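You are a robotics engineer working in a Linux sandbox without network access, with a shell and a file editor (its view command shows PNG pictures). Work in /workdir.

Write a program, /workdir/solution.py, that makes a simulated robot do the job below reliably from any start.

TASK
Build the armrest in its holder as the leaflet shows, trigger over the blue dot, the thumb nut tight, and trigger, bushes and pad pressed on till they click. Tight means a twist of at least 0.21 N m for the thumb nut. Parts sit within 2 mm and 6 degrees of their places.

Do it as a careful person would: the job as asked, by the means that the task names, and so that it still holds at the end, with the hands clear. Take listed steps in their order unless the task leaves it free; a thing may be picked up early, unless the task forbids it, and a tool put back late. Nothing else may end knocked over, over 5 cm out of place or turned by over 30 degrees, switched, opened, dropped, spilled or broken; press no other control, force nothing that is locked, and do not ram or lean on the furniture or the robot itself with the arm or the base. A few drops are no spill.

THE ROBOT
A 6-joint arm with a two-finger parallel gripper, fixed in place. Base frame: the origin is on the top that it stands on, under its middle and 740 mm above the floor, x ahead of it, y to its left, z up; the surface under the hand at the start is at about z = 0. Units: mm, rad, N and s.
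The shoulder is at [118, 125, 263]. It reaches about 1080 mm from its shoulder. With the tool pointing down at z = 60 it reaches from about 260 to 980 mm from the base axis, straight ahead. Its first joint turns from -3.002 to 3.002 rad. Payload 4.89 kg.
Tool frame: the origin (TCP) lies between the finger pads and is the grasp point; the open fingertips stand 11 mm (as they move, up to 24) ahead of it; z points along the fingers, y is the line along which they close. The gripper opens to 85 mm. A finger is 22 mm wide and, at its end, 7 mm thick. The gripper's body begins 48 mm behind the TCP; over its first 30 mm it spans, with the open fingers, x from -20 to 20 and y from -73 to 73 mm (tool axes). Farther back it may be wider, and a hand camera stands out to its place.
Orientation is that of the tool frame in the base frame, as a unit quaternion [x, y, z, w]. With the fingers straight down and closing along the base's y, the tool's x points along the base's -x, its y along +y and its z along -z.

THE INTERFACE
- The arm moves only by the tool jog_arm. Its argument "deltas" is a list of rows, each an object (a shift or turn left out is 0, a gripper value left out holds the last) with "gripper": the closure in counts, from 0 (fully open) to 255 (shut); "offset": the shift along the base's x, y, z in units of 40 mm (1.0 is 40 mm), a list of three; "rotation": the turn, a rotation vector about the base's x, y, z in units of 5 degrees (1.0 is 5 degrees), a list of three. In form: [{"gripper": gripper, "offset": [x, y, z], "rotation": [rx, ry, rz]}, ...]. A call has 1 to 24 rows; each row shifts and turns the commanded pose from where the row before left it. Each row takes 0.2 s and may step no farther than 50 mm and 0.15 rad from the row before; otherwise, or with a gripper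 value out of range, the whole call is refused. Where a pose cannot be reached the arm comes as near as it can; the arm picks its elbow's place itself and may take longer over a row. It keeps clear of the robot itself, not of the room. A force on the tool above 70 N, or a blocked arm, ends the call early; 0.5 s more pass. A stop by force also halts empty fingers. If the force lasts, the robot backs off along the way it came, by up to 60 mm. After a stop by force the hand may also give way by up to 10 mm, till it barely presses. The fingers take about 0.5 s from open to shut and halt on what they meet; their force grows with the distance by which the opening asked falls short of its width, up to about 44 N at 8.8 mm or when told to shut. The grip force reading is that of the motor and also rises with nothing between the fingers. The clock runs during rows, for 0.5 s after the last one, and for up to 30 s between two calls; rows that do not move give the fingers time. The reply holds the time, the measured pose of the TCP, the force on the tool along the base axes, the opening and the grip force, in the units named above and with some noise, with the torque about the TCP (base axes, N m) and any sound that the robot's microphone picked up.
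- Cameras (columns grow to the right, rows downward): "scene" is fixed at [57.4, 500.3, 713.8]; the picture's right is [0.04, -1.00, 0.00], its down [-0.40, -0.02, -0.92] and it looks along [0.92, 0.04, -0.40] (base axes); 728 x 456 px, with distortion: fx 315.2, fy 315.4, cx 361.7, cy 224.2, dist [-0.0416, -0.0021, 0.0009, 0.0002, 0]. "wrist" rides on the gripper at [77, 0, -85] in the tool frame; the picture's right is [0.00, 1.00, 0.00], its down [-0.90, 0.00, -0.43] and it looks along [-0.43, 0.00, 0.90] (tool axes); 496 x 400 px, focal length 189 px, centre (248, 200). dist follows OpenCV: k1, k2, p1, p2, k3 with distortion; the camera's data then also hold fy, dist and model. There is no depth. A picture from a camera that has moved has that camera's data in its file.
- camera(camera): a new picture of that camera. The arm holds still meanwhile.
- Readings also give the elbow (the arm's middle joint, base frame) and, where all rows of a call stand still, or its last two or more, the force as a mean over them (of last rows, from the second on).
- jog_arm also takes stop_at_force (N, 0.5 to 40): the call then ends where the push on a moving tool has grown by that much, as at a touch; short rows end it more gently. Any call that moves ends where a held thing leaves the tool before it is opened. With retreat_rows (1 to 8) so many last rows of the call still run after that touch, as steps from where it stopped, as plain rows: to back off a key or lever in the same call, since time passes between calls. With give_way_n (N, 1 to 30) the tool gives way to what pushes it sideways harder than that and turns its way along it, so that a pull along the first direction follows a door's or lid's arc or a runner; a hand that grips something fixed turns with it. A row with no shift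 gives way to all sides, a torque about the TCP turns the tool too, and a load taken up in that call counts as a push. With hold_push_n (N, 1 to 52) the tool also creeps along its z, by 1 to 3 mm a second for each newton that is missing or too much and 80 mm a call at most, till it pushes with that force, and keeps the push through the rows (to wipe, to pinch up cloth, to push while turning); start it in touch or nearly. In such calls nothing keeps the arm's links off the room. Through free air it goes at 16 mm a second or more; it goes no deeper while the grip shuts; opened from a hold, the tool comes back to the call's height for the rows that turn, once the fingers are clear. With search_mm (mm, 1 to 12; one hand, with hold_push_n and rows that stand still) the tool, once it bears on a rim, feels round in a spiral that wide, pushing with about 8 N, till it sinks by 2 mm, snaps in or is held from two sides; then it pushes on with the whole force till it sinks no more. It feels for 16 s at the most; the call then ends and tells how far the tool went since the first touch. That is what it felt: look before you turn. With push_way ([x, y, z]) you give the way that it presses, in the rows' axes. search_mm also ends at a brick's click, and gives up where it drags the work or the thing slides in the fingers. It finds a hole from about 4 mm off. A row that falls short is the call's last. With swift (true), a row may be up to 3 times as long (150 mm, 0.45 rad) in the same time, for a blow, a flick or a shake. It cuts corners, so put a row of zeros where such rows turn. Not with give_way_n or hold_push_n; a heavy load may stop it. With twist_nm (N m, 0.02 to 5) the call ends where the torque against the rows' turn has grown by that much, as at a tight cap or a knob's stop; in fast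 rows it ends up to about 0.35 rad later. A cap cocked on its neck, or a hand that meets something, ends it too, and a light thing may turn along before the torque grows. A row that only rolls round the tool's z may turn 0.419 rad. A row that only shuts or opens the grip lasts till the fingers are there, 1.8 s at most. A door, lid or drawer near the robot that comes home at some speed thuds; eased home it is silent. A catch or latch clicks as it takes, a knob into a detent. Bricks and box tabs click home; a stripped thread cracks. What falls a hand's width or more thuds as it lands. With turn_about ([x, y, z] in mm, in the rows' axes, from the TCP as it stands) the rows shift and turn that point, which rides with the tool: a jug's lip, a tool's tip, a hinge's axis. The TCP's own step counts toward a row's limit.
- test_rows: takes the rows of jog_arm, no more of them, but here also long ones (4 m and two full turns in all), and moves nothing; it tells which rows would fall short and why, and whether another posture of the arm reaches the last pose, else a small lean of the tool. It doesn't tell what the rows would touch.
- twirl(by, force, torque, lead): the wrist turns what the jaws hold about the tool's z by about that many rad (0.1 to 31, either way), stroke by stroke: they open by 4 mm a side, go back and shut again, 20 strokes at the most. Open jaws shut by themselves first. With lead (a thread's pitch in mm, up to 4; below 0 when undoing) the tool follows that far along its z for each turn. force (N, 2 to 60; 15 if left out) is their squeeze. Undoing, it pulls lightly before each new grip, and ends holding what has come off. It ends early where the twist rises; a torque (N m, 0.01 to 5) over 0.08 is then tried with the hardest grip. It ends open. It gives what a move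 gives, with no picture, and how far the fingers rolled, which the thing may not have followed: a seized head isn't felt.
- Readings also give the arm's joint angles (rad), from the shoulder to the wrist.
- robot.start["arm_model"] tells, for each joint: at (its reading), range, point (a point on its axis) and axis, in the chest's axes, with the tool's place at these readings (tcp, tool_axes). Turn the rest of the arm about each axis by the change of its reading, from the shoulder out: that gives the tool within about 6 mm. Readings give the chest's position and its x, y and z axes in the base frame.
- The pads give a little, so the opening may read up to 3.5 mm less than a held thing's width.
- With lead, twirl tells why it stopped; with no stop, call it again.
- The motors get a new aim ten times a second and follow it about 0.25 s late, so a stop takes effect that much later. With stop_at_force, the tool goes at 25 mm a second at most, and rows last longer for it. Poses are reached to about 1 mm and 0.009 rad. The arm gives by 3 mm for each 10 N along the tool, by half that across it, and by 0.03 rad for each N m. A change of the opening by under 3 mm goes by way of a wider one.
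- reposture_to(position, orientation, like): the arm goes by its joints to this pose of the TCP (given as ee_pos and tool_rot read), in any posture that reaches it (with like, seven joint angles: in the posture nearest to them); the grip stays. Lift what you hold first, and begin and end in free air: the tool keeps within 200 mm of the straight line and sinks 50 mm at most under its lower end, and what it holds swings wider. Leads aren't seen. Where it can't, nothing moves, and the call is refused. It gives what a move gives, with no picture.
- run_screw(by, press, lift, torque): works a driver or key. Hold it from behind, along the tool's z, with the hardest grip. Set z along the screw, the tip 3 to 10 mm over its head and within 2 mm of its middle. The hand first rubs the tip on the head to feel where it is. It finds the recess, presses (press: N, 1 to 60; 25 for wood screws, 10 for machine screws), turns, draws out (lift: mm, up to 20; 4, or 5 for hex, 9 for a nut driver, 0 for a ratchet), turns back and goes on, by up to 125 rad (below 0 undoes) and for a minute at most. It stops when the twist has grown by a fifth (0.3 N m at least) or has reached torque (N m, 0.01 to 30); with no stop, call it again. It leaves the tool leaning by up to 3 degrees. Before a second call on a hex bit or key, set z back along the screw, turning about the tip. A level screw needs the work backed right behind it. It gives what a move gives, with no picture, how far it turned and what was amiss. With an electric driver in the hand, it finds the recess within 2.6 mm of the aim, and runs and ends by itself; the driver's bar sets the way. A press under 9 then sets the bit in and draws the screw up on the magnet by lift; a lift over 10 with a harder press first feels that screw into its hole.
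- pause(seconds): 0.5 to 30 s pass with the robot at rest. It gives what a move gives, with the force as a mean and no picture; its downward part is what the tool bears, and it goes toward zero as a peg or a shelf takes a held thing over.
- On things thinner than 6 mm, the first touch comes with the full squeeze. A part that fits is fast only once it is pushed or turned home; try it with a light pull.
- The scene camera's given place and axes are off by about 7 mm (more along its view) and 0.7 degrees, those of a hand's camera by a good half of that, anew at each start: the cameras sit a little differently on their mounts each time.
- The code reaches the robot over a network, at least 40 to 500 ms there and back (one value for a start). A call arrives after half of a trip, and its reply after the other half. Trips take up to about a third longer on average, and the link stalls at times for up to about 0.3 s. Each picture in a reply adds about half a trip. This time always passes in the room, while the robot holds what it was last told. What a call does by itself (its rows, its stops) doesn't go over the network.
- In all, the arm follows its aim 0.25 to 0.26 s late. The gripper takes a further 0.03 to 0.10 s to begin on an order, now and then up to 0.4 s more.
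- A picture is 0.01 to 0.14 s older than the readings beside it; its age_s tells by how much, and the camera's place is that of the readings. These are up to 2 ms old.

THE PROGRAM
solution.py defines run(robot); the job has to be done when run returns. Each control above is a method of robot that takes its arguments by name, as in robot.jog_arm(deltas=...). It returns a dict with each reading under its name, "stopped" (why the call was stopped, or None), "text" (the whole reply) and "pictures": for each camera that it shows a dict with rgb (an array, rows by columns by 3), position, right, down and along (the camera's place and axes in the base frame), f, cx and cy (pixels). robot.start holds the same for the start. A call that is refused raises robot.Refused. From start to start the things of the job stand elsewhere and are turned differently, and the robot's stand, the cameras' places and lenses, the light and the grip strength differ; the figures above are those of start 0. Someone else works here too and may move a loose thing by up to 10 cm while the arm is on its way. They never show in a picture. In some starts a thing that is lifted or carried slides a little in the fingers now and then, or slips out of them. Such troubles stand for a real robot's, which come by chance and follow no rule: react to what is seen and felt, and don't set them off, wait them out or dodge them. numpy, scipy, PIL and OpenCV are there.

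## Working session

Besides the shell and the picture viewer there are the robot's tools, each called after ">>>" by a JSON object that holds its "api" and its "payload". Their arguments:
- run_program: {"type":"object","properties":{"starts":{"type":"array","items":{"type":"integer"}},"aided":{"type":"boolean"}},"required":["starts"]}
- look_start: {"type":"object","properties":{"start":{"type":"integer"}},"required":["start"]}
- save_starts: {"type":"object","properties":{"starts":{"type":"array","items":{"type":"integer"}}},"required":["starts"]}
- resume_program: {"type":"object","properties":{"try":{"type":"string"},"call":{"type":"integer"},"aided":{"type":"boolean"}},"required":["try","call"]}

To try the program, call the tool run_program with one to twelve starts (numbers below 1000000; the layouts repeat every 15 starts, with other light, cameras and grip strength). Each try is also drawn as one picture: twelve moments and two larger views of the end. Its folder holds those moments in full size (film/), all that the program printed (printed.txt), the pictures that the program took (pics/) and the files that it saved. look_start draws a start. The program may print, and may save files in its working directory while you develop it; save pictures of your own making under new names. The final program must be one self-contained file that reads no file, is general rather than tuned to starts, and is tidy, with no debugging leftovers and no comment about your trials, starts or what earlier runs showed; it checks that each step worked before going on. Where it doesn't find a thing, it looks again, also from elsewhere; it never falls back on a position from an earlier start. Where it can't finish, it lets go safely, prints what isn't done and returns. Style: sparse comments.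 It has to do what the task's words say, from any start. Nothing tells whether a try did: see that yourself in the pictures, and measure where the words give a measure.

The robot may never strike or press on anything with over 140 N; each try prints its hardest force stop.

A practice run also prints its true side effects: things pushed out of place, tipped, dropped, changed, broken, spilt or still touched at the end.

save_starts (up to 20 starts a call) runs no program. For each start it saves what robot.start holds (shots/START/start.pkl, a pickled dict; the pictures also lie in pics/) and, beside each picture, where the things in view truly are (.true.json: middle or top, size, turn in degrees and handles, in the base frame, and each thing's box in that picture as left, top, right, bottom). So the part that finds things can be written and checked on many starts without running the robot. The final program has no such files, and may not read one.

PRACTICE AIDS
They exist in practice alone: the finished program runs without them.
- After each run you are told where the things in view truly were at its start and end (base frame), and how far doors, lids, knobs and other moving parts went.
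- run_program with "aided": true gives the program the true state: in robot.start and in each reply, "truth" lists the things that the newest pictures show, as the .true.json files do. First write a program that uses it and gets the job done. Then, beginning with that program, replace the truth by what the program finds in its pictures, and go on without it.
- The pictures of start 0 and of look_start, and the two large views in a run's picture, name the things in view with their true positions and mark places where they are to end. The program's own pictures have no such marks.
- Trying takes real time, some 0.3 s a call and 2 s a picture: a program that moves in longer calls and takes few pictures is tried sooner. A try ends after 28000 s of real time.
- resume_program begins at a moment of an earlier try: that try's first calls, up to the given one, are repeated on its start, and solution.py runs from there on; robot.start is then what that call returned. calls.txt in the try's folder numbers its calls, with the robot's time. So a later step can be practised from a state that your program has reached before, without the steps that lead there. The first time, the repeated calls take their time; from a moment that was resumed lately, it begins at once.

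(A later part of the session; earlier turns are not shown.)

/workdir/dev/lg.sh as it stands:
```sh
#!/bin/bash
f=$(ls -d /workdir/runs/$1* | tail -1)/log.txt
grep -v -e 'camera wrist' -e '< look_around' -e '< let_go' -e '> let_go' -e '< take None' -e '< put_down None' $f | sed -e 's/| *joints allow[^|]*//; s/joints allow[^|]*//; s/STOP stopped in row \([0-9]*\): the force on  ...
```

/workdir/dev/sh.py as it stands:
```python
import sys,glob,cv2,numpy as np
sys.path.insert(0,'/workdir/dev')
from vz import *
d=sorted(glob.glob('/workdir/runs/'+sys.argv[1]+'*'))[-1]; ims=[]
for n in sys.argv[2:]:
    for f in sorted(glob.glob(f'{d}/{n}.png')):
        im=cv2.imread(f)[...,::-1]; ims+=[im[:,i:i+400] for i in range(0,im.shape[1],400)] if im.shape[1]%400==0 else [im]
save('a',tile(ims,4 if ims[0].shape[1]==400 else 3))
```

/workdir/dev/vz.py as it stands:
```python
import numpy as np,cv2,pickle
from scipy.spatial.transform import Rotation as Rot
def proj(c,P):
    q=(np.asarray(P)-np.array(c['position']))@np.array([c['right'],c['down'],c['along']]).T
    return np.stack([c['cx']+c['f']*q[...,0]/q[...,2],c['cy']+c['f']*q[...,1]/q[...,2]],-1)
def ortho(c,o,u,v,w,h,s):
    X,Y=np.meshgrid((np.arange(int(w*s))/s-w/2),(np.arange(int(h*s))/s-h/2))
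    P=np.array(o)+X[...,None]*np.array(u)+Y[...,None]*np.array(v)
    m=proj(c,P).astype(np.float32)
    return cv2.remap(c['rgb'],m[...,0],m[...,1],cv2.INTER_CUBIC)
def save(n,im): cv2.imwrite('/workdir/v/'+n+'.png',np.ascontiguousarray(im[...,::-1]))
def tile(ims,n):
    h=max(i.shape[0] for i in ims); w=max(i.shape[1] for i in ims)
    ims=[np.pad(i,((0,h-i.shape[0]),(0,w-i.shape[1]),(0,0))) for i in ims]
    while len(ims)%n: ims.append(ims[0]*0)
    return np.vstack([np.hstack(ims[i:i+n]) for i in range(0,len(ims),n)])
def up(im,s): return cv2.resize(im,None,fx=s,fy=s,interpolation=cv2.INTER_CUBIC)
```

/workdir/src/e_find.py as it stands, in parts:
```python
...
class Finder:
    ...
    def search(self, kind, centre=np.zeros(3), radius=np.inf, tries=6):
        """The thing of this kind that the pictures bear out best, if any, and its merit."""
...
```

```bash
cd /workdir && for r in runs/026_*; do grep '< sits' $r/log.txt | sed -e 's/^ *< sits //; s/ \[[-0-9., ]*\] up.*> / /; s/cpu.*//' | awk -v r=$r '{print substr(r,15), $0}'; done | sort -k3,4 -s | cut -c1-100 | awk '{k=$3$4; a[k]=a[k]" "($2=="True"?"":"F")$NF} END{for(k in a) print k,a[k]}' | sed 's/\[[0-9.]*,//' | cut -c1-300 | sort | awk '{k=$1; $1=""; a[k]=a[k]$0} END{for(k in a) print k,a[k]}'; echo; dev/lg.sh 026_start36 220 | grep -v plan_aside | awk '/checkpoint arm pad/{f=1} f' | grep -v -e '< height' | head -60
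```

```text
<washer[  0.50 0.59 F0.52
<thumbnut  0.75 0.64 0.71 0.77
<padbush  0.83 0.78 0.73 0.76 0.76 0.73 0.82 0.80
<column[[-0.56,  0.70
<ballplunger  0.37 0.65 0.63 0.64 0.33 0.72 0.75 0.66 0.59 0.58 0.68 0.58 0.66 0.73
<column[[-0.34,  0.62
<column[[-0.29,  0.64
<washer[[-0.04,  0.42
<sleeve[[-0.55,  0.78
<trigger[[-0.0,  0.74
<swivelplate  F0.78 F0.79 F0.77 F0.73 F0.80 F0.77 F0.75 F0.78 F0.82 F0.75 F0.84 F0.70 F0.78 F0.65 0.62 0.82 0.71 0.71 0.81
<trigger[[-0.1,  0.65
<sleeve[[-0.4,  0.79
<washer[[-0.07,  0.48
<sleeve[[-0.91,  0.70
<column[[-0.16,  0.60 0.70
<trigger[[-0.36,  0.71
<column[[-0.22,  0.70
<sleeve[  0.71 0.76 0.81 0.85
<armpad  0.52 0.49 0.51 0.52
<sleeve[[-0.39,  0.85
<glidering  0.67 0.63 0.68 0.67 0.60 0.62 0.68
<trigger[  0.67 0.68 0.71 0.71 0.75
<column[  0.47 0.54

==== checkpoint arm pad after call 430 cpu 68
> try_step seat(arm pad,0)
> study <arm pad [469.19,429.37,4.68] up[8.3,-17.4]+ yaw22.8>
#431 15r d=[-364.8,224.2,-94.8] g0 -> t808.3 p[467.5,419.1,108.7] F[-0.8,-0.5,-0.7] w85.3 
#433 13r d=[5.7,-45.1,-15.2] g0 -> t811.7 p[474.3,374.4,94.8] F[0.2,0.7,-0.1] w85.3 
< recognise True <arm pad [473.95,422.02,-2.5] up[-0.5,1.7]+ yaw19.9> support 0.54
< study [2] cpu1
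< plan_build Plan(c0.1 w56 pt[0,0,14] tcp[0,0,24.6] lean2/0 open74.0/74.0 goal[810.89,210.34,153.53] up[0.1,0.1]+ yaw0.6) 
> take <arm pad [473.95,422.02,-2.5] up[-0.5,1.7]+ yaw19.9> Plan(c0.1 w56 pt[0,0,14] tcp[0,0,24.6] lean2/0 open74.0/74.0 goal[810.89,210.34,153.53] up[0.1,0.1]+ yaw0.6) [2]
#435 9r d=[-1.6,49.6,-37.6] g0 -> t814.6 p[472.1,424.1,56.7] F[-0.1,0.5,-0.5] w85.3 
#436 1r d=[0,0,0] g33 -> t815.5 p[472.1,424.1,56.6] F[-0.1,0.5,0.3] w74.2 
#438 2r d=[0.5,-0.1,-4.4] g33 -> t816.6 p[472.8,424.2,52.1] F[0.9,-0.1,-0.2] w74.2 
#439 6r d=[0,-1,-27.9] g33 {'saf': 6} -> t818.4 p[473.3,422.5,23.8] F[-0.7,-0.2,0.1] w74.2 
#440 2r d=[-0.5,0.6,-1.6] g33 -> t819.4 p[472.9,422.9,22.3] F[0,-1,-0.9] w74.2 
#441 1r d=[0,0.1,-0.1] g33 -> t820.1 p[472.8,422.9,22.3] F[0.2,0,-0.1] w74.2 
#442 1r d=[0,0.1,0] g33 -> t820.9 p[472.3,423.7,22.3] F[0.7,-0.2,-0.5] w74.2 
#443 1r d=[0,0,0] g255 -> t822.3 p[472.2,423.4,22.6] F[-0.1,0.4,-0.8] w56.5 gf31.2 
#444 2r d=[0,0,0] g255 -> t823.3 p[472.2,423.4,22.6] F[-0.6,1,0.2] w56.5 gf30.4 
#445 4r d=[0,0,25] g255 {'saf': 20} -> t824.9 p[471.6,423.5,46.5] F[0.5,-1.3,-2] w56.5 gf30.3 
> insert seat(arm pad,0)
#446 16r d=[338.3,-212.9,174.4] g255 -> t829.7 p[809,209.7,219.9] F[-0.1,0,0.7] w0.0 gf25.0 STOP stopped in row 16: the held thing left the tool; the commanded pose is | heard: thud
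> lose <arm pad [809.94,209.35,195.06] up[0.2,0.3]+ yaw0.7> [810,209.4,209.6]
< lose None 
! insert SETBACK the arm pad slipped out of the fingers
! try_step SETBACK the arm pad slipped out of the fingers
> recover 
< recover None 
> try_step seat(arm pad,0)
> seek arm pad
#447 1r d=[0,0,5.2] g255 -> t830.5 p[808.9,210.1,224.8] F[0,-0.3,-0.1] w0.0 gf24.8 
#448 1r d=[0,0,0] g0 -> t831.8 p[808.9,210.2,224.7] F[-0.1,0.5,-0.1] w85.2 
#449 17r d=[0.4,-153.9,-58.7] g0 -> t836.0 p[808.9,55.9,165.3] F[0.6,-0.1,-0.2] w85.2 
#451 21r d=[6.3,255.1,36.6] g0 -> t841.0 p[815.5,311.5,203.6] F[0.9,0.2,0.3] w85.2 
#453 24r d=[-118.4,-101.9,-7.4] g0 -> t846.6 p[696.8,209.9,196.1] F[0,0.2,0.9] w85.2 
#455 9r d=[26.4,69.1,-90.8] g0 -> t850.0 p[723.7,278.1,104.7] F[-0.1,-0.4,0.8] w85.2 
#457 13r d=[2.3,17.9,-0.6] g0 -> t853.3 p[725.2,296.5,104.1] F[-1.1,-0.5,0.1] w85.2 
< recognise True <arm pad [717.5,280.34,-0.53] up[1.1,-2.3]+ yaw35.4> support 0.63
< seek <arm pad [717.5,280.34,-0.53] up[1.1,-2.3]+ yaw35.4> cpu2
> study <arm pad [717.5,280.34,-0.53] up[1.1,-2.3]+ yaw35.4>
#459 5r d=[-8.2,-22.5,0.7] g0 -> t855.7 p[717.8,273.8,105.3] F[-0.1,-0.7,-0.1] w85.2 
#461 14r d=[-16.9,6.2,-1.8] g0 -> t859.2 p[701,279.7,103.4] F[-0.6,-0.3,0.5] w85.2 
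< recognise True <arm pad [718.36,280.43,-0.88] up[0.9,-2.5]+ yaw35.7> support 0.64
< study [2] cpu1
< plan_build Plan(c3.9 w56 pt[0,0,14] tcp[-4.3,0,30] lean16/15 open74.0/74.0 goal[810.89,210.34,153.53] up[0.1,0.1]+ yaw0.6) 
> take <arm pad [718.36,280.43,-0.88] up[0.9,-2.5]+ yaw35.7> Plan(c3.9 w56 pt[0,0,14] tcp[-4.3,0,30] lean16/15 open74.0/74.0 goal[810.89,210.34,153.53] up[0.1,0.1]+ yaw0.6) [2]
#463 6r d=[6.7,-9.7,-40.6] g0 -> t861.9 p[706.7,270.2,62.9] F[0.3,1.1,0] w85.2 
#464 1r d=[0,0,0] g33 -> t862.8 p[707,270.2,63] F[-0.4,-1.1,0.1] w74.4 
#466 2r d=[1.8,0.8,-5] g33 -> t863.9 p[709.6,271.4,57.4] F[0.4,0.7,-0.2] w74.4 
#467 6r d=[4.7,5.1,-26.3] g33 {'saf': 6} -> t865.7 p[714.4,276.2,31.6] F[0.5,-0.2,-0.2] w74.4 
#468 2r d=[0.2,0.6,-2.4] g33 -> t866.6 p[714.1,276.3,28.9] F[-1.2,0.8,0.3] w74.4 
#469 1r d=[0.3,0.3,0.1] g33 -> t867.4 p[714.1,276.3,29] F[0,0.3,0.5] w74.4 
#470 1r d=[0.2,0.2,0.1] g33 -> t868.1 p[714.8,276.7,28.8] F[0.8,-0.1,0.8] w74.4 
#471 1r d=[0,0,0] g255 -> t869.8 p[714.8,276.8,29] F[-0.3,-0.7,1.2] w56.0 gf30.8 
#472 2r d=[0,0,0] g255 -> t870.8 p[714.8,276.8,29] F[0.5,0.2,-0.6] w56.0 gf30.4 
#473 4r d=[0,0,25] g255 {'saf': 20} -> t872.3 p[714.5,276.9,53.5] F[0,0.6,-1.6] w56.0 gf30.8 
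> insert seat(arm pad,0)
#474 13r d=[91.4,-66.3,172.3] g255 -> t883.0 p[806.3,211.3,226.4] F[0.5,0.1,-1.3] w56.0 gf30.9 
< check_load View held [3.17,0.1,27.29] up[-15.5,0]- yaw-179.7 nominal [3.62,0,30.12] up[-14.8,0]- yaw180.0 support 0.43
< follow None <swivel plate [810.88,210.33,148.03] up[0.1,0.1]+ yaw0.6>
#476 3r d=[-0.4,-0.9,-19.1] g255 -> t884.4 p[806,210.1,206.7] F[-0.1,0.2,-0.9] w56.0 gf30.4 
```

```bash
cd /workdir && dev/lg.sh 026_start36 200 | grep -v plan_aside | awk '/^#476/{f=1} f' | grep -v -e '< height' -e '^#' -e follow | cut -c1-170 | awk 'NR<14 || /recognise|sits|SETB/' | head -70; ls runs/026_start36 | grep '^o[4-9]' | tr '\n' ' '
```

```text
< check_load View held [3.26,0.18,27.14] up[-15.3,0]- yaw-179.8 nominal [3.62,0,30.12] up[-14.8,0]- yaw180.0 support 0.45
> feel_in seat(arm pad,0) -0.00
< feel_in False 
< check_load View held [3.44,0.24,26.97] up[-15.6,0]- yaw-179.9 nominal [3.62,0,30.12] up[-14.8,0]- yaw180.0 support 0.46
< check_load View held [3.5,0.27,26.92] up[-15.6,0]- yaw-179.9 nominal [3.62,0,30.12] up[-14.8,0]- yaw180.0 support 0.47
> feel_in seat(arm pad,0) -0.00
< feel_in False 
< check_load View held [3.55,0.29,26.87] up[-15.7,-0.1]- yaw-179.9 nominal [3.62,0,30.12] up[-14.8,0]- yaw180.0 support 0.47
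< check_load View held [3.57,0.3,26.85] up[-15.7,-0.1]- yaw-179.9 nominal [3.62,0,30.12] up[-14.8,0]- yaw180.0 support 0.47
> feel_in seat(arm pad,0) -0.00
< feel_in False 
! insert SETBACK the arm pad does not go into its place
! try_step SETBACK the arm pad does not go into its place
< recognise True <arm pad [538.06,359.32,0] yaw-0.4> support 0.44
! insert SETBACK the arm pad does not go into its place
! try_step SETBACK the arm pad does not go into its place
< recognise True <arm pad [533.75,360.42,0] yaw-0.2> support 0.43
! insert SETBACK the arm pad does not go into its place
! try_step SETBACK the arm pad does not go into its place
< recognise True <arm pad [535.1,361.47,0] yaw-0.2> support 0.44
! insert SETBACK the arm pad does not go into its place
! try_step SETBACK the arm pad does not go into its place
< recognise True <arm pad [532.1,360.03,0] yaw-0.4> support 0.45
! insert SETBACK the arm pad does not go into its place
! try_step SETBACK the arm pad does not go into its place
< recognise True <arm pad [533.18,360.72,0] yaw0.2> support 0.44
! insert SETBACK the arm pad does not go into its place
! try_step SETBACK the arm pad does not go into its place
< recognise True <arm pad [533.82,361.18,0] yaw-0.3> support 0.46
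! insert SETBACK the arm pad does not go into its place
! try_step SETBACK the arm pad does not go into its place
! put_down SETBACK the arm pad slipped out of the fingers
< recognise True <arm pad [593.61,302.6,-1.84] up[-0.7,2]+ yaw15.5> support 0.61
< recognise True <arm pad [593.71,303.51,-3.17] yaw15.6> support 0.47
> sits <arm pad [810.43,210.33,152.02] up[0.1,-0.3]+ yaw0.5> seat(arm pad,0)
< sits True <arm pad [810.93,210.31,152.11] up[0.2,-0.4]+ yaw0.5> [[0.07,-0.17,-1.42],0.6] support 0.51
o412_load.png o414_load.png o429_sits.png o434_recog.png o458_recog.png o462_recog.png o475_load.png o477_load.png o494_load.png o496_load.png o513_load.png o515_load.png o531_load.png o540_recog.png o553_load.png o555_load.png o571_load.png o573_load.png o588_load.png o590_load.png o607_load.png o616_recog.png o629_load.png o631_load.png o646_load.png o648_load.png o663_load.png o665_load.png o682_load.png o691_recog.png o704_load.png o706_load.png o722_load.png o724_load.png o741_load.png o743_load.png o759_load.png o768_recog.png o781_load.png o783_load.png o800_load.png o802_load.png o819_load.png o821_load.png o838_load.png o847_recog.png o860_load.png o862_load.png o879_load.png o881_load.png o898_load.png o900_load.png o917_load.png o926_recog.png o939_load.png o941_load.png o957_load.png o959_load.png o974_load.png o976_load.png 
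```

```bash
cd /workdir && python3 dev/sh.py 026_start36 'o434*' 'o458*' 'o462*' 'o475*' 'o477*' 'o54*recog*' 'o61*recog*' 'o10*recog*' 'o103*sits*'
```

```text
(no output)
```

View /workdir/v/a.png

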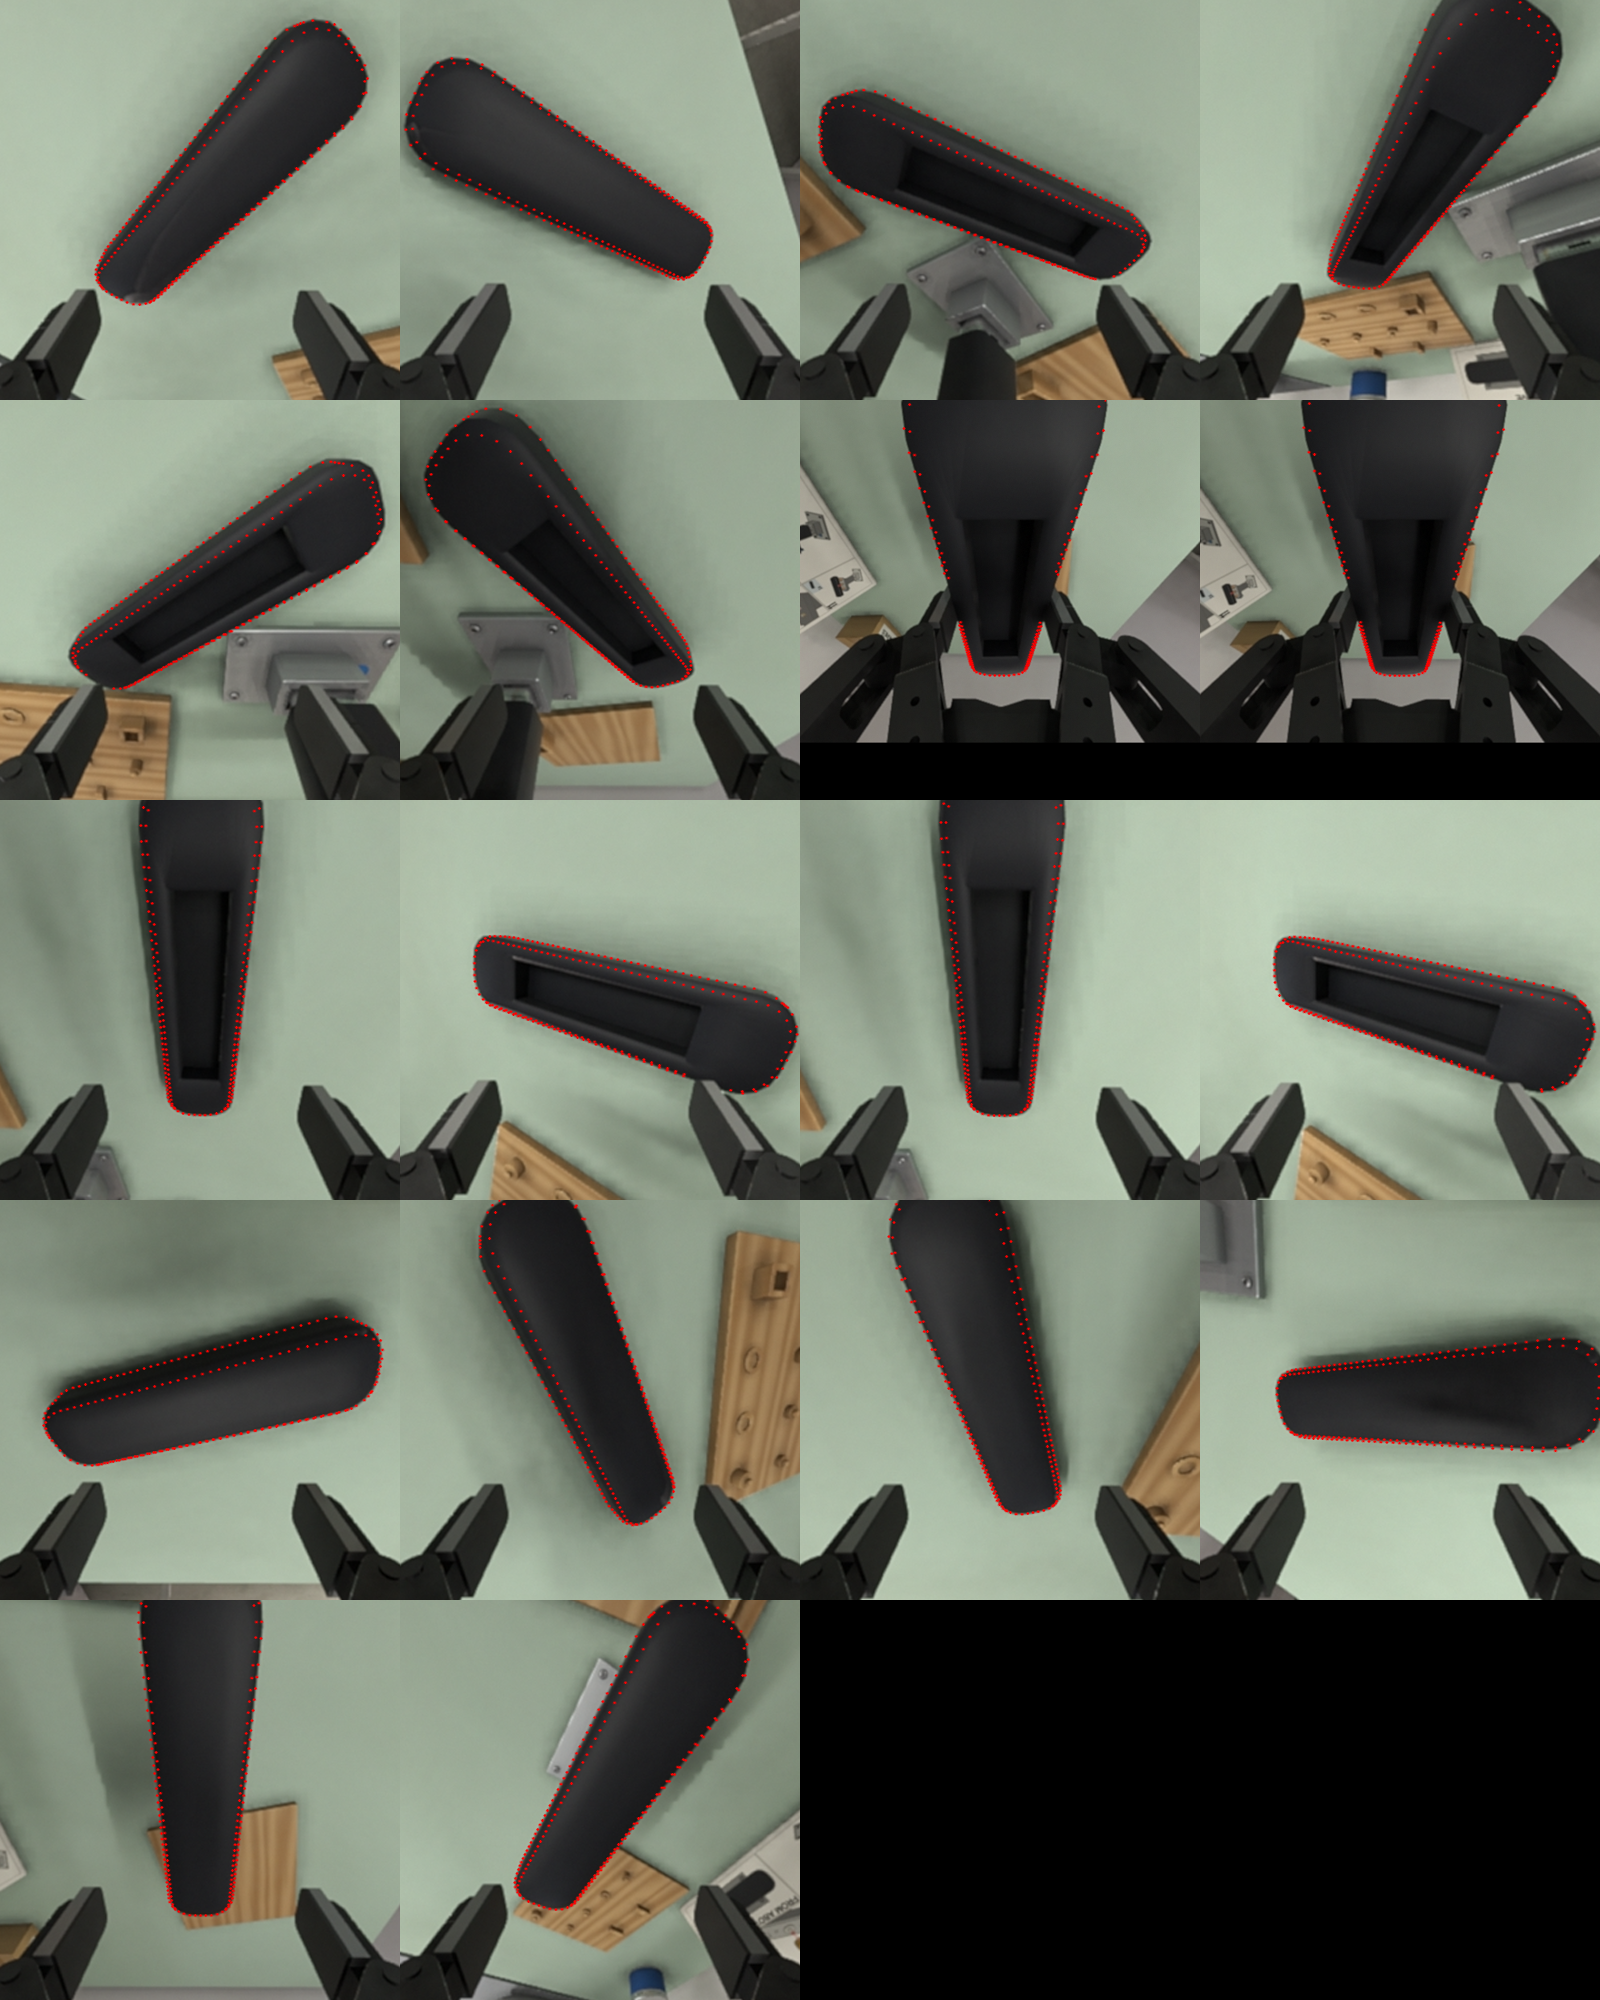

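```bash
cd /workdir && grep -c 'left the tool' runs/026_*/log.txt; grep -h 'SETBACK' runs/026_*/log.txt | grep try_step | sort | uniq -c; dev/lg.sh 026_start32 200 | grep -v plan_aside | awk '/checkpoint swivel/{f=1} f' | head -42 | cut -c1-190
```

```text
runs/026_start30/log.txt:2
runs/026_start31/log.txt:1
runs/026_start32/log.txt:5
runs/026_start33/log.txt:2
runs/026_start34/log.txt:0
runs/026_start35/log.txt:0
runs/026_start36/log.txt:2
runs/026_start39/log.txt:0
      7 ! try_step SETBACK the arm pad does not go into its place
      2 ! try_step SETBACK the arm pad slipped out of the fingers
      9 ! try_step SETBACK the fingers missed the sleeve
      1 ! try_step SETBACK the fingers missed the swivel plate
     12 ! try_step SETBACK the hand cannot get at the ball plunger
      1 ! try_step SETBACK the sleeve is not where it was
      3 ! try_step SETBACK the sleeve slipped out of the fingers
      1 ! try_step SETBACK the swivel plate is not where it was
      6 ! try_step SETBACK the swivel plate slipped out of the fingers
     10 ! try_step SETBACK the washer is not to be found
      1 ! try_step SETBACK the washer is not where it was
==== checkpoint swivel plate after call 609 cpu 166
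> try_step seat(swivel plate,0)
> clear_site 
> set_aside <arm pad [1061.03,355.09,0] yaw-146.8>
> study <arm pad [1061.03,355.09,0] yaw-146.8>
#610 13r d=[236.8,183.8,-98.4] g0 -> t1292.5 p[1019.5,328.8,88.7] F[0.2,0.2,0.6] w84.8 
#612 24r d=[0,0,35.2] g0 -> t1298.8 p[1018,327.5,125.1] F[-0.2,0,-0.3] w84.8 
#613 5r d=[5.5,-36,0] g0 -> t1300.8 p[1023.7,292.5,125.9] F[0.6,0.9,-0.1] w84.8 
< recognise True <arm pad [1058.83,283.06,3.99] yaw169.2> support 0.45
#615 8r d=[-7.6,19,-32.3] g0 -> t1304.4 p[1017.4,311,92.1] F[-0.2,0.7,0.3] w84.8 
#617 14r d=[-5.1,-85,-21.3] g0 -> t1308.7 p[1011.2,226.1,71.8] F[-0.3,-0.3,0] w84.8 
< recognise True <arm pad [1058.96,282.79,4.08] up[-0.3,5.3]+ yaw169.8> support 0.48
< study [2] cpu1
> take <arm pad [1058.96,282.79,4.08] up[-0.3,5.3]+ yaw169.8> Plan(c10.6 w56 pt[-75,0,14] tcp[-79.3,0,30] lean17/15 open74.0/74.0 goal[714,404,0.5] yaw0.0) [2]
#619 24r d=[-39.2,78.9,70] g0 -> t1315.8 p[972.6,304.6,140.8] F[0.7,-0.5,0.8] w84.8 
#620 14r d=[0,0,-76.1] g0 -> t1319.8 p[969.7,304.9,66.5] F[-0.4,0.3,-1.4] w84.8 
#621 1r d=[0,0,0] g33 -> t1321.1 p[970,305,66.3] F[0.4,0.6,-0.7] w73.3 
#623 2r d=[3.4,-0.4,-5.3] g33 -> t1323.0 p[973.4,304.2,60.6] F[-0.5,0,-1.3] w74.1 
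#624 6r d=[7.3,-3.4,-26.4] g33 {'saf': 6} -> t1325.1 p[982.8,300.7,34] F[0,0.4,0.7] w74.1 
#625 2r d=[-1.6,-0.2,-1.7] g33 -> t1326.4 p[980.7,300.7,31.6] F[-0.1,0.6,-0.4] w73.6 
#626 1r d=[0.3,-0.1,0.4] g33 -> t1327.5 p[980.7,300.6,31.7] F[0.2,0.2,-0.4] w73.6 
#627 1r d=[0.2,0,0.2] g33 -> t1328.6 p[980.9,299.5,32.7] F[-0.1,0.6,0] w74.0 
#628 1r d=[0,0,0] g255 -> t1330.4 p[981.2,300,33.2] F[0.5,0.5,2.6] w57.0 gf22.6 
#629 2r d=[0,0,0] g255 -> t1331.6 p[981.2,300,33.2] F[0,0.4,3.1] w57.0 gf22.4 
#630 4r d=[0,0,25] g255 {'saf': 20} -> t1333.5 p[981,300.4,57.2] F[0.2,0.2,-1.4] w56.4 gf22.3 
> put_down [714,404,0.5] yaw0.0
#631 14r d=[-346.1,104.3,-1.3] g255 -> t1337.3 p[635.6,404.9,57.5] F[-0.8,0.3,0.5] w56.1 gf21.0 
< check_load View held [-61.74,-0.02,59.77] up[-24,0]- yaw-180.0 nominal [-68.82,0,49.53] up[-14.8,0]- yaw180.0 support 0.67
#633 3r d=[-2.4,-0.2,-16.5] g255 -> t1339.7 p[632.3,403.8,39.3] F[0.3,0.1,-2] w56.1 gf21.3 
#634 5r d=[0,0,-15] g255 {'saf': 4} -> t1341.8 p[632.5,403.9,27.4] F[-0.2,-0.6,1] w56.1 gf20.8 STOPF5| 
#635 1r d=[0,0,0] g33 -> t1343.0 p[632.6,403.9,27.5] F[0.7,0.8,0.6] w74.8 
#636 3r d=[-14.3,-0.1,31.9] g33 -> t1344.5 p[619,404.6,59] F[0.6,-0.1,-1.2] w74.8 
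< set_aside True cpu2
< clear_site None cpu5
> study <swivel plate [789.23,-83.94,-0.2] yaw-173.1>
#637 1r d=[0,0,0] g0 -> t1346.0 p[618.4,404.8,58.7] F[-0.6,-1.3,0] w85.1 
#638 24r d=[183.9,-504.5,52.3] g0 -> t1352.0 p[803.2,-100,112] F[0.2,-0.9,-0.5] w85.1 
#639 1r d=[-3.9,1.1,-33.7] g0 -> t1353.0 p[799.8,-99.4,80.3] F[0.1,0.8,0] w85.1 
#641 20r d=[-10.3,33.8,-2.9] g0 -> t1358.8 p[788.5,-65.4,75.8] F[0.2,0.8,0.4] w85.1 
< recognise True <swivel plate [789.52,-83.76,-0.2] yaw-173.1> support 0.72 cpu1
< study [2] cpu1
< plan_build Plan(c0.1 w44 pt[0,0,3.5] tcp[0,0,22.7] lean0/1 open62.0/62.0 goal[808.77,158.84,147.42] up[0.2,0.5]+ yaw-0.0) 
```

```bash
cd /workdir && dev/lg.sh 026_start32 200 | grep -v plan_aside | awk '/checkpoint column/{f=1} /checkpoint sleeve/{f=0} f' | grep -v -e '^#' -e '< height' -e follow -e '< study' -e '> study' -e 'plan_build' | cut -c1-200 | head -90
```

```text
==== checkpoint column after call 40 cpu 31
> try_step seat(column,0)
> clear_site 
> set_aside <thumb nut [753.31,152.49,7.8] yaw94.1>
< recognise True <thumb nut [754.01,152.75,7.01] up[-2.7,-1.4]+ yaw93.3> support 0.82 cpu1
> take <thumb nut [754.01,152.75,7.01] up[-2.7,-1.4]+ yaw93.3> Plan(c1.1 w28 pt[0,0,6] tcp[0,0,28.5] lean3/0 open46.0/46.0 goal[534,344,0.3] yaw20.0) [2]
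> put_down [534,344,0.3] yaw20.0
< check_load View held [-0.8,0,28.48] up[0,0]- yaw180.0 nominal [0,0,28.5] up[0,0]- yaw180.0 support 0.63
< set_aside True cpu2
> set_aside <sleeve [889.67,139.69,10.04] up[-4.1,-0.1]+ yaw19.3>
< recognise True <sleeve [889.49,138.65,10.55] up[-4.4,0.3]+ yaw21.8> support 0.79 cpu1
> take <sleeve [889.49,138.65,10.55] up[-4.4,0.3]+ yaw21.8> Plan(c1.0 w44 pt[25,0,80] tcp[25,0,91.7] lean4/0 open62.0/62.0 goal[677.95,401.8,0.5] yaw20.0) [2]
> put_down [677.95,401.8,0.5] yaw20.0
> lose <sleeve [715.12,375.27,34.3] up[-1.1,0.1]+ yaw20.4> [736.2,383.6,90.3]
< lose None 
! put_down SETBACK the sleeve slipped out of the fingers
! set_aside SETBACK the sleeve slipped out of the fingers
! clear_site SETBACK the sleeve slipped out of the fingers
! try_step SETBACK the sleeve slipped out of the fingers
> recover 
< recover None 
> try_step seat(column,0)
> seek sleeve
< recognise False <sleeve [873.8,267.74,24.61] up[56.7,-7.4]+ yaw-97.4> support 0.24 cpu2
< recognise False <sleeve [875.19,262.52,31.92] up[57.1,-2.3]+ yaw87.7> support 0.12 cpu2
< recognise True <sleeve [873.9,269.68,24.38] up[55.7,-10.3]+ yaw77.5> support 0.63 cpu1
< seek <sleeve [873.9,269.68,24.38] up[55.7,-10.3]+ yaw77.5> cpu21
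> clear_site 
> set_aside <arm pad [1076.6,291.59,5.94] up[1.9,7.4]+ yaw139.2>
< recognise True <arm pad [1076.79,292.63,5.96] up[1.1,6.7]+ yaw139.1> support 0.50
> clear_way <arm pad [1076.79,292.63,5.96] up[1.1,6.7]+ yaw139.1> [1077.1,294.3,20.4] function 0
< clear_way False 
> drag <arm pad [1076.79,292.63,5.96] up[1.1,6.7]+ yaw139.1>
< drag False 
> clear_way <arm pad [1076.79,292.63,5.96] up[1.1,6.7]+ yaw139.1> [1077.1,294.3,20.4] function 0
> set_aside <sleeve [873.67,270.21,26.01] up[55.7,-10.4]+ yaw77.5>
< recognise True <sleeve [873.48,269.9,25.41] up[55.7,-10.3]+ yaw77.5> support 0.66 cpu1
> take <sleeve [873.48,269.9,25.41] up[55.7,-10.3]+ yaw77.5> Plan(c10.8 w8 pt[0,0,102] tcp[-15.1,8.7,106.7] lean46/37 open26.0/26.0 goal[650.59,375.97,22.05] up[33,27.7]+ yaw40.0) [2]
> put_down [650.59,375.97,22.05] up[33,27.7]+ yaw40.0
> lose <sleeve [832,299.84,133.69] up[55.5,-3]+ yaw81.1> [889.3,318.5,138.1]
< lose None 
! put_down SETBACK the sleeve slipped out of the fingers
! set_aside SETBACK the sleeve slipped out of the fingers
! clear_way SETBACK the sleeve slipped out of the fingers
! set_aside SETBACK the sleeve slipped out of the fingers
! clear_site SETBACK the sleeve slipped out of the fingers
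! try_step SETBACK the sleeve slipped out of the fingers
> recover 
< recover None 
> try_step seat(column,0)
> seek sleeve
< recognise True <sleeve [942.07,318.64,21.73] up[40.6,-36]+ yaw-127.9> support 0.64 cpu1
< seek <sleeve [942.07,318.64,21.73] up[40.6,-36]+ yaw-127.9> cpu3
> clear_site 
> set_aside <arm pad [1076.79,292.63,5.96] up[1.1,6.7]+ yaw139.1>
< recognise True <arm pad [1077.38,292.2,6.04] up[1.1,6.5]+ yaw138.6> support 0.58 cpu1
> clear_way <arm pad [1077.38,292.2,6.04] up[1.1,6.5]+ yaw138.6> [1077.6,293.8,20.4] function 0
< clear_way False 
> drag <arm pad [1077.38,292.2,6.04] up[1.1,6.5]+ yaw138.6>
< drag False 
> clear_way <arm pad [1077.38,292.2,6.04] up[1.1,6.5]+ yaw138.6> [1077.6,293.8,20.4] function 0
> set_aside <sleeve [942.07,318.64,21.73] up[40.6,-36]+ yaw-127.9>
< recognise True <sleeve [941.76,318.63,22.45] up[40.8,-36]+ yaw-127.9> support 0.67 cpu1
> take <sleeve [941.76,318.63,22.45] up[40.8,-36]+ yaw-127.9> Plan(c9.4 w57.5 pt[0,0,45] tcp[0,-10.9,47.9] lean11/75 open75.5/75.5 goal[677.95,401.8,0.5] yaw20.0) [2]
! take SETBACK the fingers missed the sleeve
! set_aside SETBACK the fingers missed the sleeve
! clear_way SETBACK the fingers missed the sleeve
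! set_aside SETBACK the fingers missed the sleeve
! clear_site SETBACK the fingers missed the sleeve
! try_step SETBACK the fingers missed the sleeve
> recover 
< recover None 
> try_step seat(column,0)
> clear_site 
> set_aside <arm pad [1077.38,292.2,6.04] up[1.1,6.5]+ yaw138.6>
< recognise True <arm pad [1077.39,292.14,6.49] up[2.1,7.8]+ yaw138.2> support 0.59
> clear_way <arm pad [1077.39,292.14,6.49] up[2.1,7.8]+ yaw138.2> [1077.9,294.1,20.8] function 0
< clear_way False 
> drag <arm pad [1077.39,292.14,6.49] up[2.1,7.8]+ yaw138.2>
< drag False 
> clear_way <arm pad [1077.39,292.14,6.49] up[2.1,7.8]+ yaw138.2> [1077.9,294.1,20.8] function 0
> set_aside <sleeve [941.57,318.52,22.4] up[40.8,-36]+ yaw-127.8>
< recognise True <sleeve [941.72,318.35,21.89] up[40.5,-36]+ yaw-127.8> support 0.64 cpu1
> take <sleeve [941.72,318.35,21.89] up[40.5,-36]+ yaw-127.8> Plan(c9.3 w57.5 pt[0,0,45] tcp[0,-10.9,47.9] lean12/75 open75.5/75.5 goal[677.95,401.8,0.5] yaw20.0) [2]
! take SETBACK the fingers missed the sleeve
! set_aside SETBACK the fingers missed the sleeve
! clear_way SETBACK the fingers missed the sleeve
! set_aside SETBACK the fingers missed the sleeve
! clear_site SETBACK the fingers missed the sleeve
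! try_step SETBACK the fingers missed the sleeve
```

```bash
cd /workdir && for r in 026_start30 026_start31 026_start32 026_start33 026_start36; do echo == $r; dev/lg.sh $r 400 | awk '/^> take/{t=$0; sub(/<.*> Plan/,$3" "$4,t); sub(/goal.*/,"",t); n++} /^#/{p2=p1; p1=c; c=$0} /left the tool/{print n, t; print "    ", substr(p1,1,130); print "    ", substr(c,1,130), ($0~/thud/?"thud":"")} END{print "takes",n}'; done
```

```text
== 026_start30
1 > take <arm pad(c1.7 w56 pt[0,0,14] tcp[0,0,30.6] lean8/0 open74.0/74.0 
     #49 2r d=[0,0,0] g255 -> t113.5 p[906.9,195.2,38.5] F[-0.3,0.3,0.6] w55.9 gf33.7 
     #50 4r d=[0,0,25] g255 {'saf': 20} -> t115.7 p[907.5,194.8,63.2] F[-0.1,0.2,0.4] w0.1 gf26.8 STOP stopped in row 4: the held thing 
4 > take <sleeve [1121.49,52.32,12](c9.2 w8 pt[0,0,102] tcp[0,12.8,114.8] lean45/45 open26.0/26.0 
     #139 4r d=[0,0,25] g255 {'saf': 20} -> t268.0 p[1108.7,47.6,151] F[-0.5,-1.2,-1] w7.3 gf33.5 
     #140 24r d=[-290.4,332.5,15.5] g255 -> t271.1 p[1109.2,47.7,180.7] F[-0.9,-0.2,0.9] w0.0 gf25.5 STOP stopped in row 11: the held t 
takes 7
== 026_start31
13 > take <swivel plate(c0.2 w44 pt[0,0,3.5] tcp[0,0,22.7] lean5/0 open62.0/62.0 
     #441 1r d=[-1.1,0.6,17.9] g255 -> t719.4 p[810.2,110.3,215.9] F[0.5,0.1,-0.6] w40.8 gf2.8 
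     #443 3r d=[8.4,0.1,-11.8] g255 -> t720.8 p[809.5,109.6,216] F[-0.6,1.1,0.8] w0.2 gf26.1 STOP stopped in row 1: the held thing left 
takes 20
== 026_start32
2 > take <sleeve [889.49,138.65,10.55](c1.0 w44 pt[25,0,80] tcp[25,0,91.7] lean4/0 open62.0/62.0 
     #78 4r d=[0,0,25] g255 {'saf': 20} -> t184.5 p[906.4,149.4,129.2] F[-0.1,-0.3,-1.3] w44.0 gf23.2 
     #79 12r d=[-205.1,261.5,-12] g255 -> t188.0 p[736.7,384.7,126.4] F[0.1,0.1,0] w0.0 gf18.1 STOP stopped in row 12: the held thing l 
3 > take <sleeve [873.48,269.9,25.41](c10.8 w8 pt[0,0,102] tcp[-15.1,8.7,106.7] lean46/37 open26.0/26.0 
     #162 4r d=[0,0,25] g255 {'saf': 20} -> t371.9 p[972.8,239.1,77.5] F[0.6,-0.6,-2.2] w7.6 gf22.7 
     #163 19r d=[-273.7,189.2,51.2] g255 -> t374.5 p[931.7,284.7,172.7] F[0.2,-1,-0.1] w0.0 gf18.2 STOP stopped in row 8: the held thin 
21 > take <swivel plate(c0.1 w44 pt[0,0,3.5] tcp[0,0,22.7] lean0/1 open62.0/62.0 
     #653 4r d=[0,0,25] g255 {'saf': 20} -> t1376.8 p[788.7,-82.4,47.8] F[0.3,-0.1,-1.1] w44.1 gf23.1 
     #654 12r d=[20.4,242.1,168.5] g255 -> t1380.7 p[809.3,161,215.4] F[0.5,0.9,0] w0.0 gf18.4 STOP stopped in row 12: the held thing l thud
22 > take <swivel plate(c14.1 w44 pt[-55,0,3.5] tcp[-61.5,0,27.9] lean20/15 open62.0/62.0 
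     #695 4r d=[0,0,25] g255 {'saf': 20} -> t1459.3 p[749.5,99.3,57] F[-0.2,-0.4,-1.1] w44.2 gf22.5 
     #696 24r d=[-414.9,291.4,151.5] g255 -> t1468.3 p[699.2,128.2,253] F[-0.6,-1.4,0.2] w0.0 gf18.0 STOP stopped in row 11: the held t thud
24 > take <swivel plate(c0.1 w44 pt[0,0,3.5] tcp[0,0,-15.7] lean0/0 open62.0/62.0 
     #743 2r d=[0,0,0] g255 -> t1556.5 p[323.4,254.1,33.5] F[-0.2,-0.5,3.2] w43.9 gf23.3 
     #744 4r d=[0,0,25] g255 {'saf': 20} -> t1558.8 p[324.5,254.2,59.5] F[-0.1,-0.3,-0.2] w0.2 gf18.7 STOP stopped in row 4: the held t 
takes 32
== 026_start33
3 > take <swivel plate(c1.1 w44 pt[0,0,3.5] tcp[0,0,22.7] lean0/0 open62.0/62.0 
     #100 2r d=[0,0,0] g255 -> t200.7 p[586.1,56,22] F[-0.3,0.3,-0.3] w44.0 gf40.7 
     #101 4r d=[0,0,25] g255 {'saf': 20} -> t202.7 p[586.4,56.1,47] F[0.9,0.4,1.4] w0.0 gf33.6 STOP stopped in row 4: the held thing le 
13 > take <swivel plate(c0.5 w44 pt[0,0,3.5] tcp[0,0,22.7] lean6/0 open62.0/62.0 
     #431 4r d=[0,0,25] g255 {'saf': 20} -> t705.2 p[532,120.7,198.4] F[0.2,0.4,-0.1] w33.3 
     #432 1r d=[-1.7,-1.1,18.3] g255 -> t706.3 p[530.9,120,210.3] F[0.5,-0.8,0.4] w0.1 gf31.3 STOP stopped in row 1: the held thing lef 
takes 15
== 026_start36
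13 > take <arm pad(c0.1 w56 pt[0,0,14] tcp[0,0,24.6] lean2/0 open74.0/74.0 
     #445 4r d=[0,0,25] g255 {'saf': 20} -> t824.9 p[471.6,423.5,46.5] F[0.5,-1.3,-2] w56.5 gf30.3 
     #446 16r d=[338.3,-212.9,174.4] g255 -> t829.7 p[809,209.7,219.9] F[-0.1,0,0.7] w0.0 gf25.0 STOP stopped in row 16: the held thing thud
20 > take <arm pad(c0.1 w56 pt[0,0,14] tcp[0,0,24.6] lean0/0 open74.0/74.0 
     #989 3r d=[0,0,22.4] g255 -> t2110.3 p[802.8,209.6,218.6] F[-0.5,0,-0.3] w56.1 gf30.1 
     #990 14r d=[-269.5,152.4,-170.5] g255 -> t2113.5 p[539.5,364.8,205.6] F[-0.2,-0.2,0.3] w0.1 gf24.3 STOP stopped in row 12: the hel thud
takes 21
```

```bash
cd /workdir && for r in runs/026_*; do echo == $r $(grep -o 'gf[0-9.]*' $r/log.txt | cut -c3- | sort -n | tail -20 | head -1); dev/lg.sh $(basename $r) 400 | python3 -c "
import sys,re,numpy as np
k=None;prev=None;out=[]
for l in sys.stdin:
    if l.startswith('> take'): k=re.search(r'<([a-z ]+) \[',l).group(1).split()[-1]; prev=None
    m=re.search(r'held \[([^]]*)\] up\[([^]]*)\].*nominal \[([^]]*)\] up\[([^]]*)\].*support ([0-9.]+)',l)
    if m:
        h,u,n,nu=[np.array(eval('['+g+']')) for g in m.groups()[:4]]
        if prev is None: prev=(n,nu)
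        d=h-prev[0]; a=u[0]-prev[1][0]; prev=(h,u)
        if np.abs(d).max()>2.2 or abs(a)>3: out.append(f'{k}({d[0]:.0f},{d[2]:.0f},{a:.0f}deg s{m.group(5)})')
print(' '.join(out))"; done
```

```text
== runs/026_start30 33.9
sleeve(1,3,1deg s0.76)
== runs/026_start31 32.2
plate(1,5,15deg s0.25)
== runs/026_start32 23.2
column(-4,1,0deg s0.59) pad(7,10,-9deg s0.67)
== runs/026_start33 41.0
column(0,4,-0deg s0.52)
== runs/026_start34 31.0

== runs/026_start35 37.1

== runs/026_start36 31.2
sleeve(10,16,-0deg s0.53) trigger(-0,3,0deg s0.65) plate(-0,2,-0deg s0.73) pad(-0,-3,-1deg s0.43) pad(-0,-2,0deg s0.41) pad(0,-2,0deg s0.43) pad(-0,-2,0deg s0.41) pad(0,2,-1deg s0.43)
== runs/026_start39 25.2
```

```bash
cd /workdir && dev/lg.sh 026_start32 250 | awk '/Plan\(c9.4 w57.5/{f=1} f' | grep -v plan_aside | head -16 | cut -c1-200;  dev/lg.sh 026_start32 250 | awk '/^#653/{f=1} f' | grep -v -e '^#' -e '< height' -e follow -e '< study' -e '> study' -e 'plan_build' -e plan_aside -e recover -e clear_site | cut -c1-210 | head -60; ls runs/026_start32 | grep -e '^o[6-9].*recog' -e '^o[12].*recog' | tr '\n' ' '
```

```text
> set_aside <arm pad [1076.79,292.63,5.96] up[1.1,6.7]+ yaw139.1>
> study <arm pad [1076.79,292.63,5.96] up[1.1,6.7]+ yaw139.1>
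#176 18r d=[91,-61.3,-37] g0 -> t404.7 p[1047.6,224.9,74.2] F[0.4,-0.3,1.2] w84.6 
#178 17r d=[-31.5,52.8,61] g0 -> t409.6 p[1018.7,277.7,133.5] F[-0.1,0.5,-0.3] w84.6 
< recognise True <arm pad [1077.38,292.2,6.04] up[1.1,6.5]+ yaw138.6> support 0.58 cpu1
< study [2] cpu1
> clear_way <arm pad [1077.38,292.2,6.04] up[1.1,6.5]+ yaw138.6> [1077.6,293.8,20.4] function 0
< clear_way False 
> drag <arm pad [1077.38,292.2,6.04] up[1.1,6.5]+ yaw138.6>
< drag False 
> clear_way <arm pad [1077.38,292.2,6.04] up[1.1,6.5]+ yaw138.6> [1077.6,293.8,20.4] function 0
> set_aside <sleeve [942.07,318.64,21.73] up[40.6,-36]+ yaw-127.9>
> study <sleeve [942.07,318.64,21.73] up[40.6,-36]+ yaw-127.9>
#180 4r d=[-97.8,-22.1,-40.1] g0 -> t413.0 p[919.8,256.7,94.8] F[-0.3,0.4,0.3] w84.6 
#182 21r d=[45,7.8,15.7] g0 -> t418.7 p[966.2,263.3,109.5] F[-0.5,1.1,0.9] w84.6 
< recognise True <sleeve [941.76,318.63,22.45] up[40.8,-36]+ yaw-127.9> support 0.67 cpu1
> insert seat(swivel plate,0)
> lose <swivel plate [808.94,160.06,192.56] up[0.4,0.7]+ yaw-0.3> [809,160.2,201.5]
< lose None 
! insert SETBACK the swivel plate slipped out of the fingers
! try_step SETBACK the swivel plate slipped out of the fingers
> try_step seat(swivel plate,0)
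> seek swivel plate
< recognise True <swivel plate [810.29,105.6,5.58] up[0.3,-14.3]+ yaw-179.6> support 0.75 cpu1
< seek <swivel plate [810.29,105.6,5.58] up[0.3,-14.3]+ yaw-179.6> cpu6
< recognise True <swivel plate [810.3,105.33,5.61] up[0.2,-13.2]+ yaw-179.7> support 0.76 cpu1
> set_aside <swivel plate [810.3,105.33,5.61] up[0.2,-13.2]+ yaw-179.7> [2]
> take <swivel plate [810.3,105.33,5.61] up[0.2,-13.2]+ yaw-179.7> Plan(c14.1 w44 pt[-55,0,3.5] tcp[-61.5,0,27.9] lean20/15 open62.0/62.0 goal[384,404,0.3] yaw20.0) [2]
> put_down [384,404,0.3] yaw20.0
> lose <swivel plate [759.49,135.55,224.86] up[1.5,-12]+ yaw2.1> [759.7,133.7,233.6]
< lose None 
! put_down SETBACK the swivel plate slipped out of the fingers
! set_aside SETBACK the swivel plate slipped out of the fingers
! try_step SETBACK the swivel plate slipped out of the fingers
> try_step seat(swivel plate,0)
> seek swivel plate
< recognise True <swivel plate [619.31,114.84,35.41] up[0,0]- yaw115.2> support 0.81 cpu1
< seek <swivel plate [619.31,114.84,35.41] up[0,0]- yaw115.2> cpu3
< recognise True <swivel plate [619.03,115.09,35.44] up[0,0]- yaw115.3> support 0.74 cpu1
> set_aside <swivel plate [619.03,115.09,35.44] up[0,0]- yaw115.3> [2]
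> take <swivel plate [619.03,115.09,35.44] up[0,0]- yaw115.3> Plan(c0.3 w44 pt[0,0,3.5] tcp[0,0,-15.7] lean0/0 open62.0/62.0 goal[324,254,18.1] up[0,0]- yaw178.1) [2]
> put_down [324,254,18.1] up[0,0]- yaw178.1
< check_load View held [-0.06,-0.05,16.19] yaw0.1 nominal [0,0,15.74] yaw0.0 support 0.80
< set_aside True cpu1
< try_step False cpu6
> try_step seat(swivel plate,0)
< recognise True <swivel plate [323.46,254.15,17.6] up[0,0]- yaw178.0> support 0.68
> clear_way <swivel plate [323.46,254.15,17.6] up[0,0]- yaw178.0> [808.8,158.8,147.4] function
< clear_way False 
> set_aside <swivel plate [323.46,254.15,17.6] up[0,0]- yaw178.0> [2]
> take <swivel plate [323.46,254.15,17.6] up[0,0]- yaw178.0> Plan(c0.1 w44 pt[0,0,3.5] tcp[0,0,-15.7] lean0/0 open62.0/62.0 goal[324,254,18.1] up[0,0]- yaw178.1) [2]
> lose <swivel plate [323.44,253.52,43.53] up[-0.5,-0.1]- yaw177.9> [323.4,253.5,34.6]
< lose None 
! set_aside SETBACK the swivel plate slipped out of the fingers
! try_step SETBACK the swivel plate slipped out of the fingers
> try_step seat(swivel plate,0)
> seek swivel plate
< recognise True <swivel plate [327.24,271.19,17.55] up[-1.6,-28.3]- yaw-3.0> support 0.89 cpu1
< seek <swivel plate [327.24,271.19,17.55] up[-1.6,-28.3]- yaw-3.0> cpu2
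< recognise True <swivel plate [326.91,271.07,17.2] up[-1.5,-29]- yaw-3.0> support 0.82
> set_aside <swivel plate [326.91,271.07,17.2] up[-1.5,-29]- yaw-3.0> [2]
> take <swivel plate [326.91,271.07,17.2] up[-1.5,-29]- yaw-3.0> Plan(c4.6 w44 pt[0,0,3.5] tcp[0,0,-21.7] lean30/0 open62.0/62.0 goal[324,254,18.1] up[0,0]- yaw178.1) [2]
! take SETBACK the fingers missed the swivel plate
! set_aside SETBACK the fingers missed the swivel plate
! try_step SETBACK the fingers missed the swivel plate
> try_step seat(swivel plate,0)
< recognise True <swivel plate [325.24,245.85,18.48] up[0,-0.6]- yaw177.1> support 0.74 cpu1
> set_aside <swivel plate [325.24,245.85,18.48] up[0,-0.6]- yaw177.1> [2]
> take <swivel plate [325.24,245.85,18.48] up[0,-0.6]- yaw177.1> Plan(c0.1 w44 pt[0,0,3.5] tcp[0,0,-15.7] lean1/0 open62.0/62.0 goal[324,254,18.1] up[0,0]- yaw178.1) [2]
> put_down [324,254,18.1] up[0,0]- yaw178.1
< check_load View held [-0.76,-0.04,15.95] up[0.3,0]+ yaw0.1 nominal [0,0,15.74] yaw0.0 support 0.77
< set_aside True cpu1
< try_step False cpu3
> try_step seat(swivel plate,0)
< recognise True <swivel plate [324.53,254.07,17.6] up[0,0]- yaw-1.8> support 0.70 cpu1
> clear_way <swivel plate [324.53,254.07,17.6] up[0,0]- yaw-1.8> [808.8,158.8,147.4] function
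o109_recog.png o143_recog.png o147_recog.png o151_recog.png o175_recog.png o179_recog.png o183_recog.png o201_recog.png o205_recog.png o223_recog.png o227_recog.png o245_recog.png o249_recog.png o267_recog.png o271_recog.png o289_recog.png o293_recog.png o614_recog.png o618_recog.png o642_recog.png o680_recog.png o684_recog.png o707_recog.png o711_recog.png o733_recog.png o756_recog.png o760_recog.png o777_recog.png o799_recog.png o821_recog.png o843_recog.png o865_recog.png o888_recog.png o910_recog.png 
```

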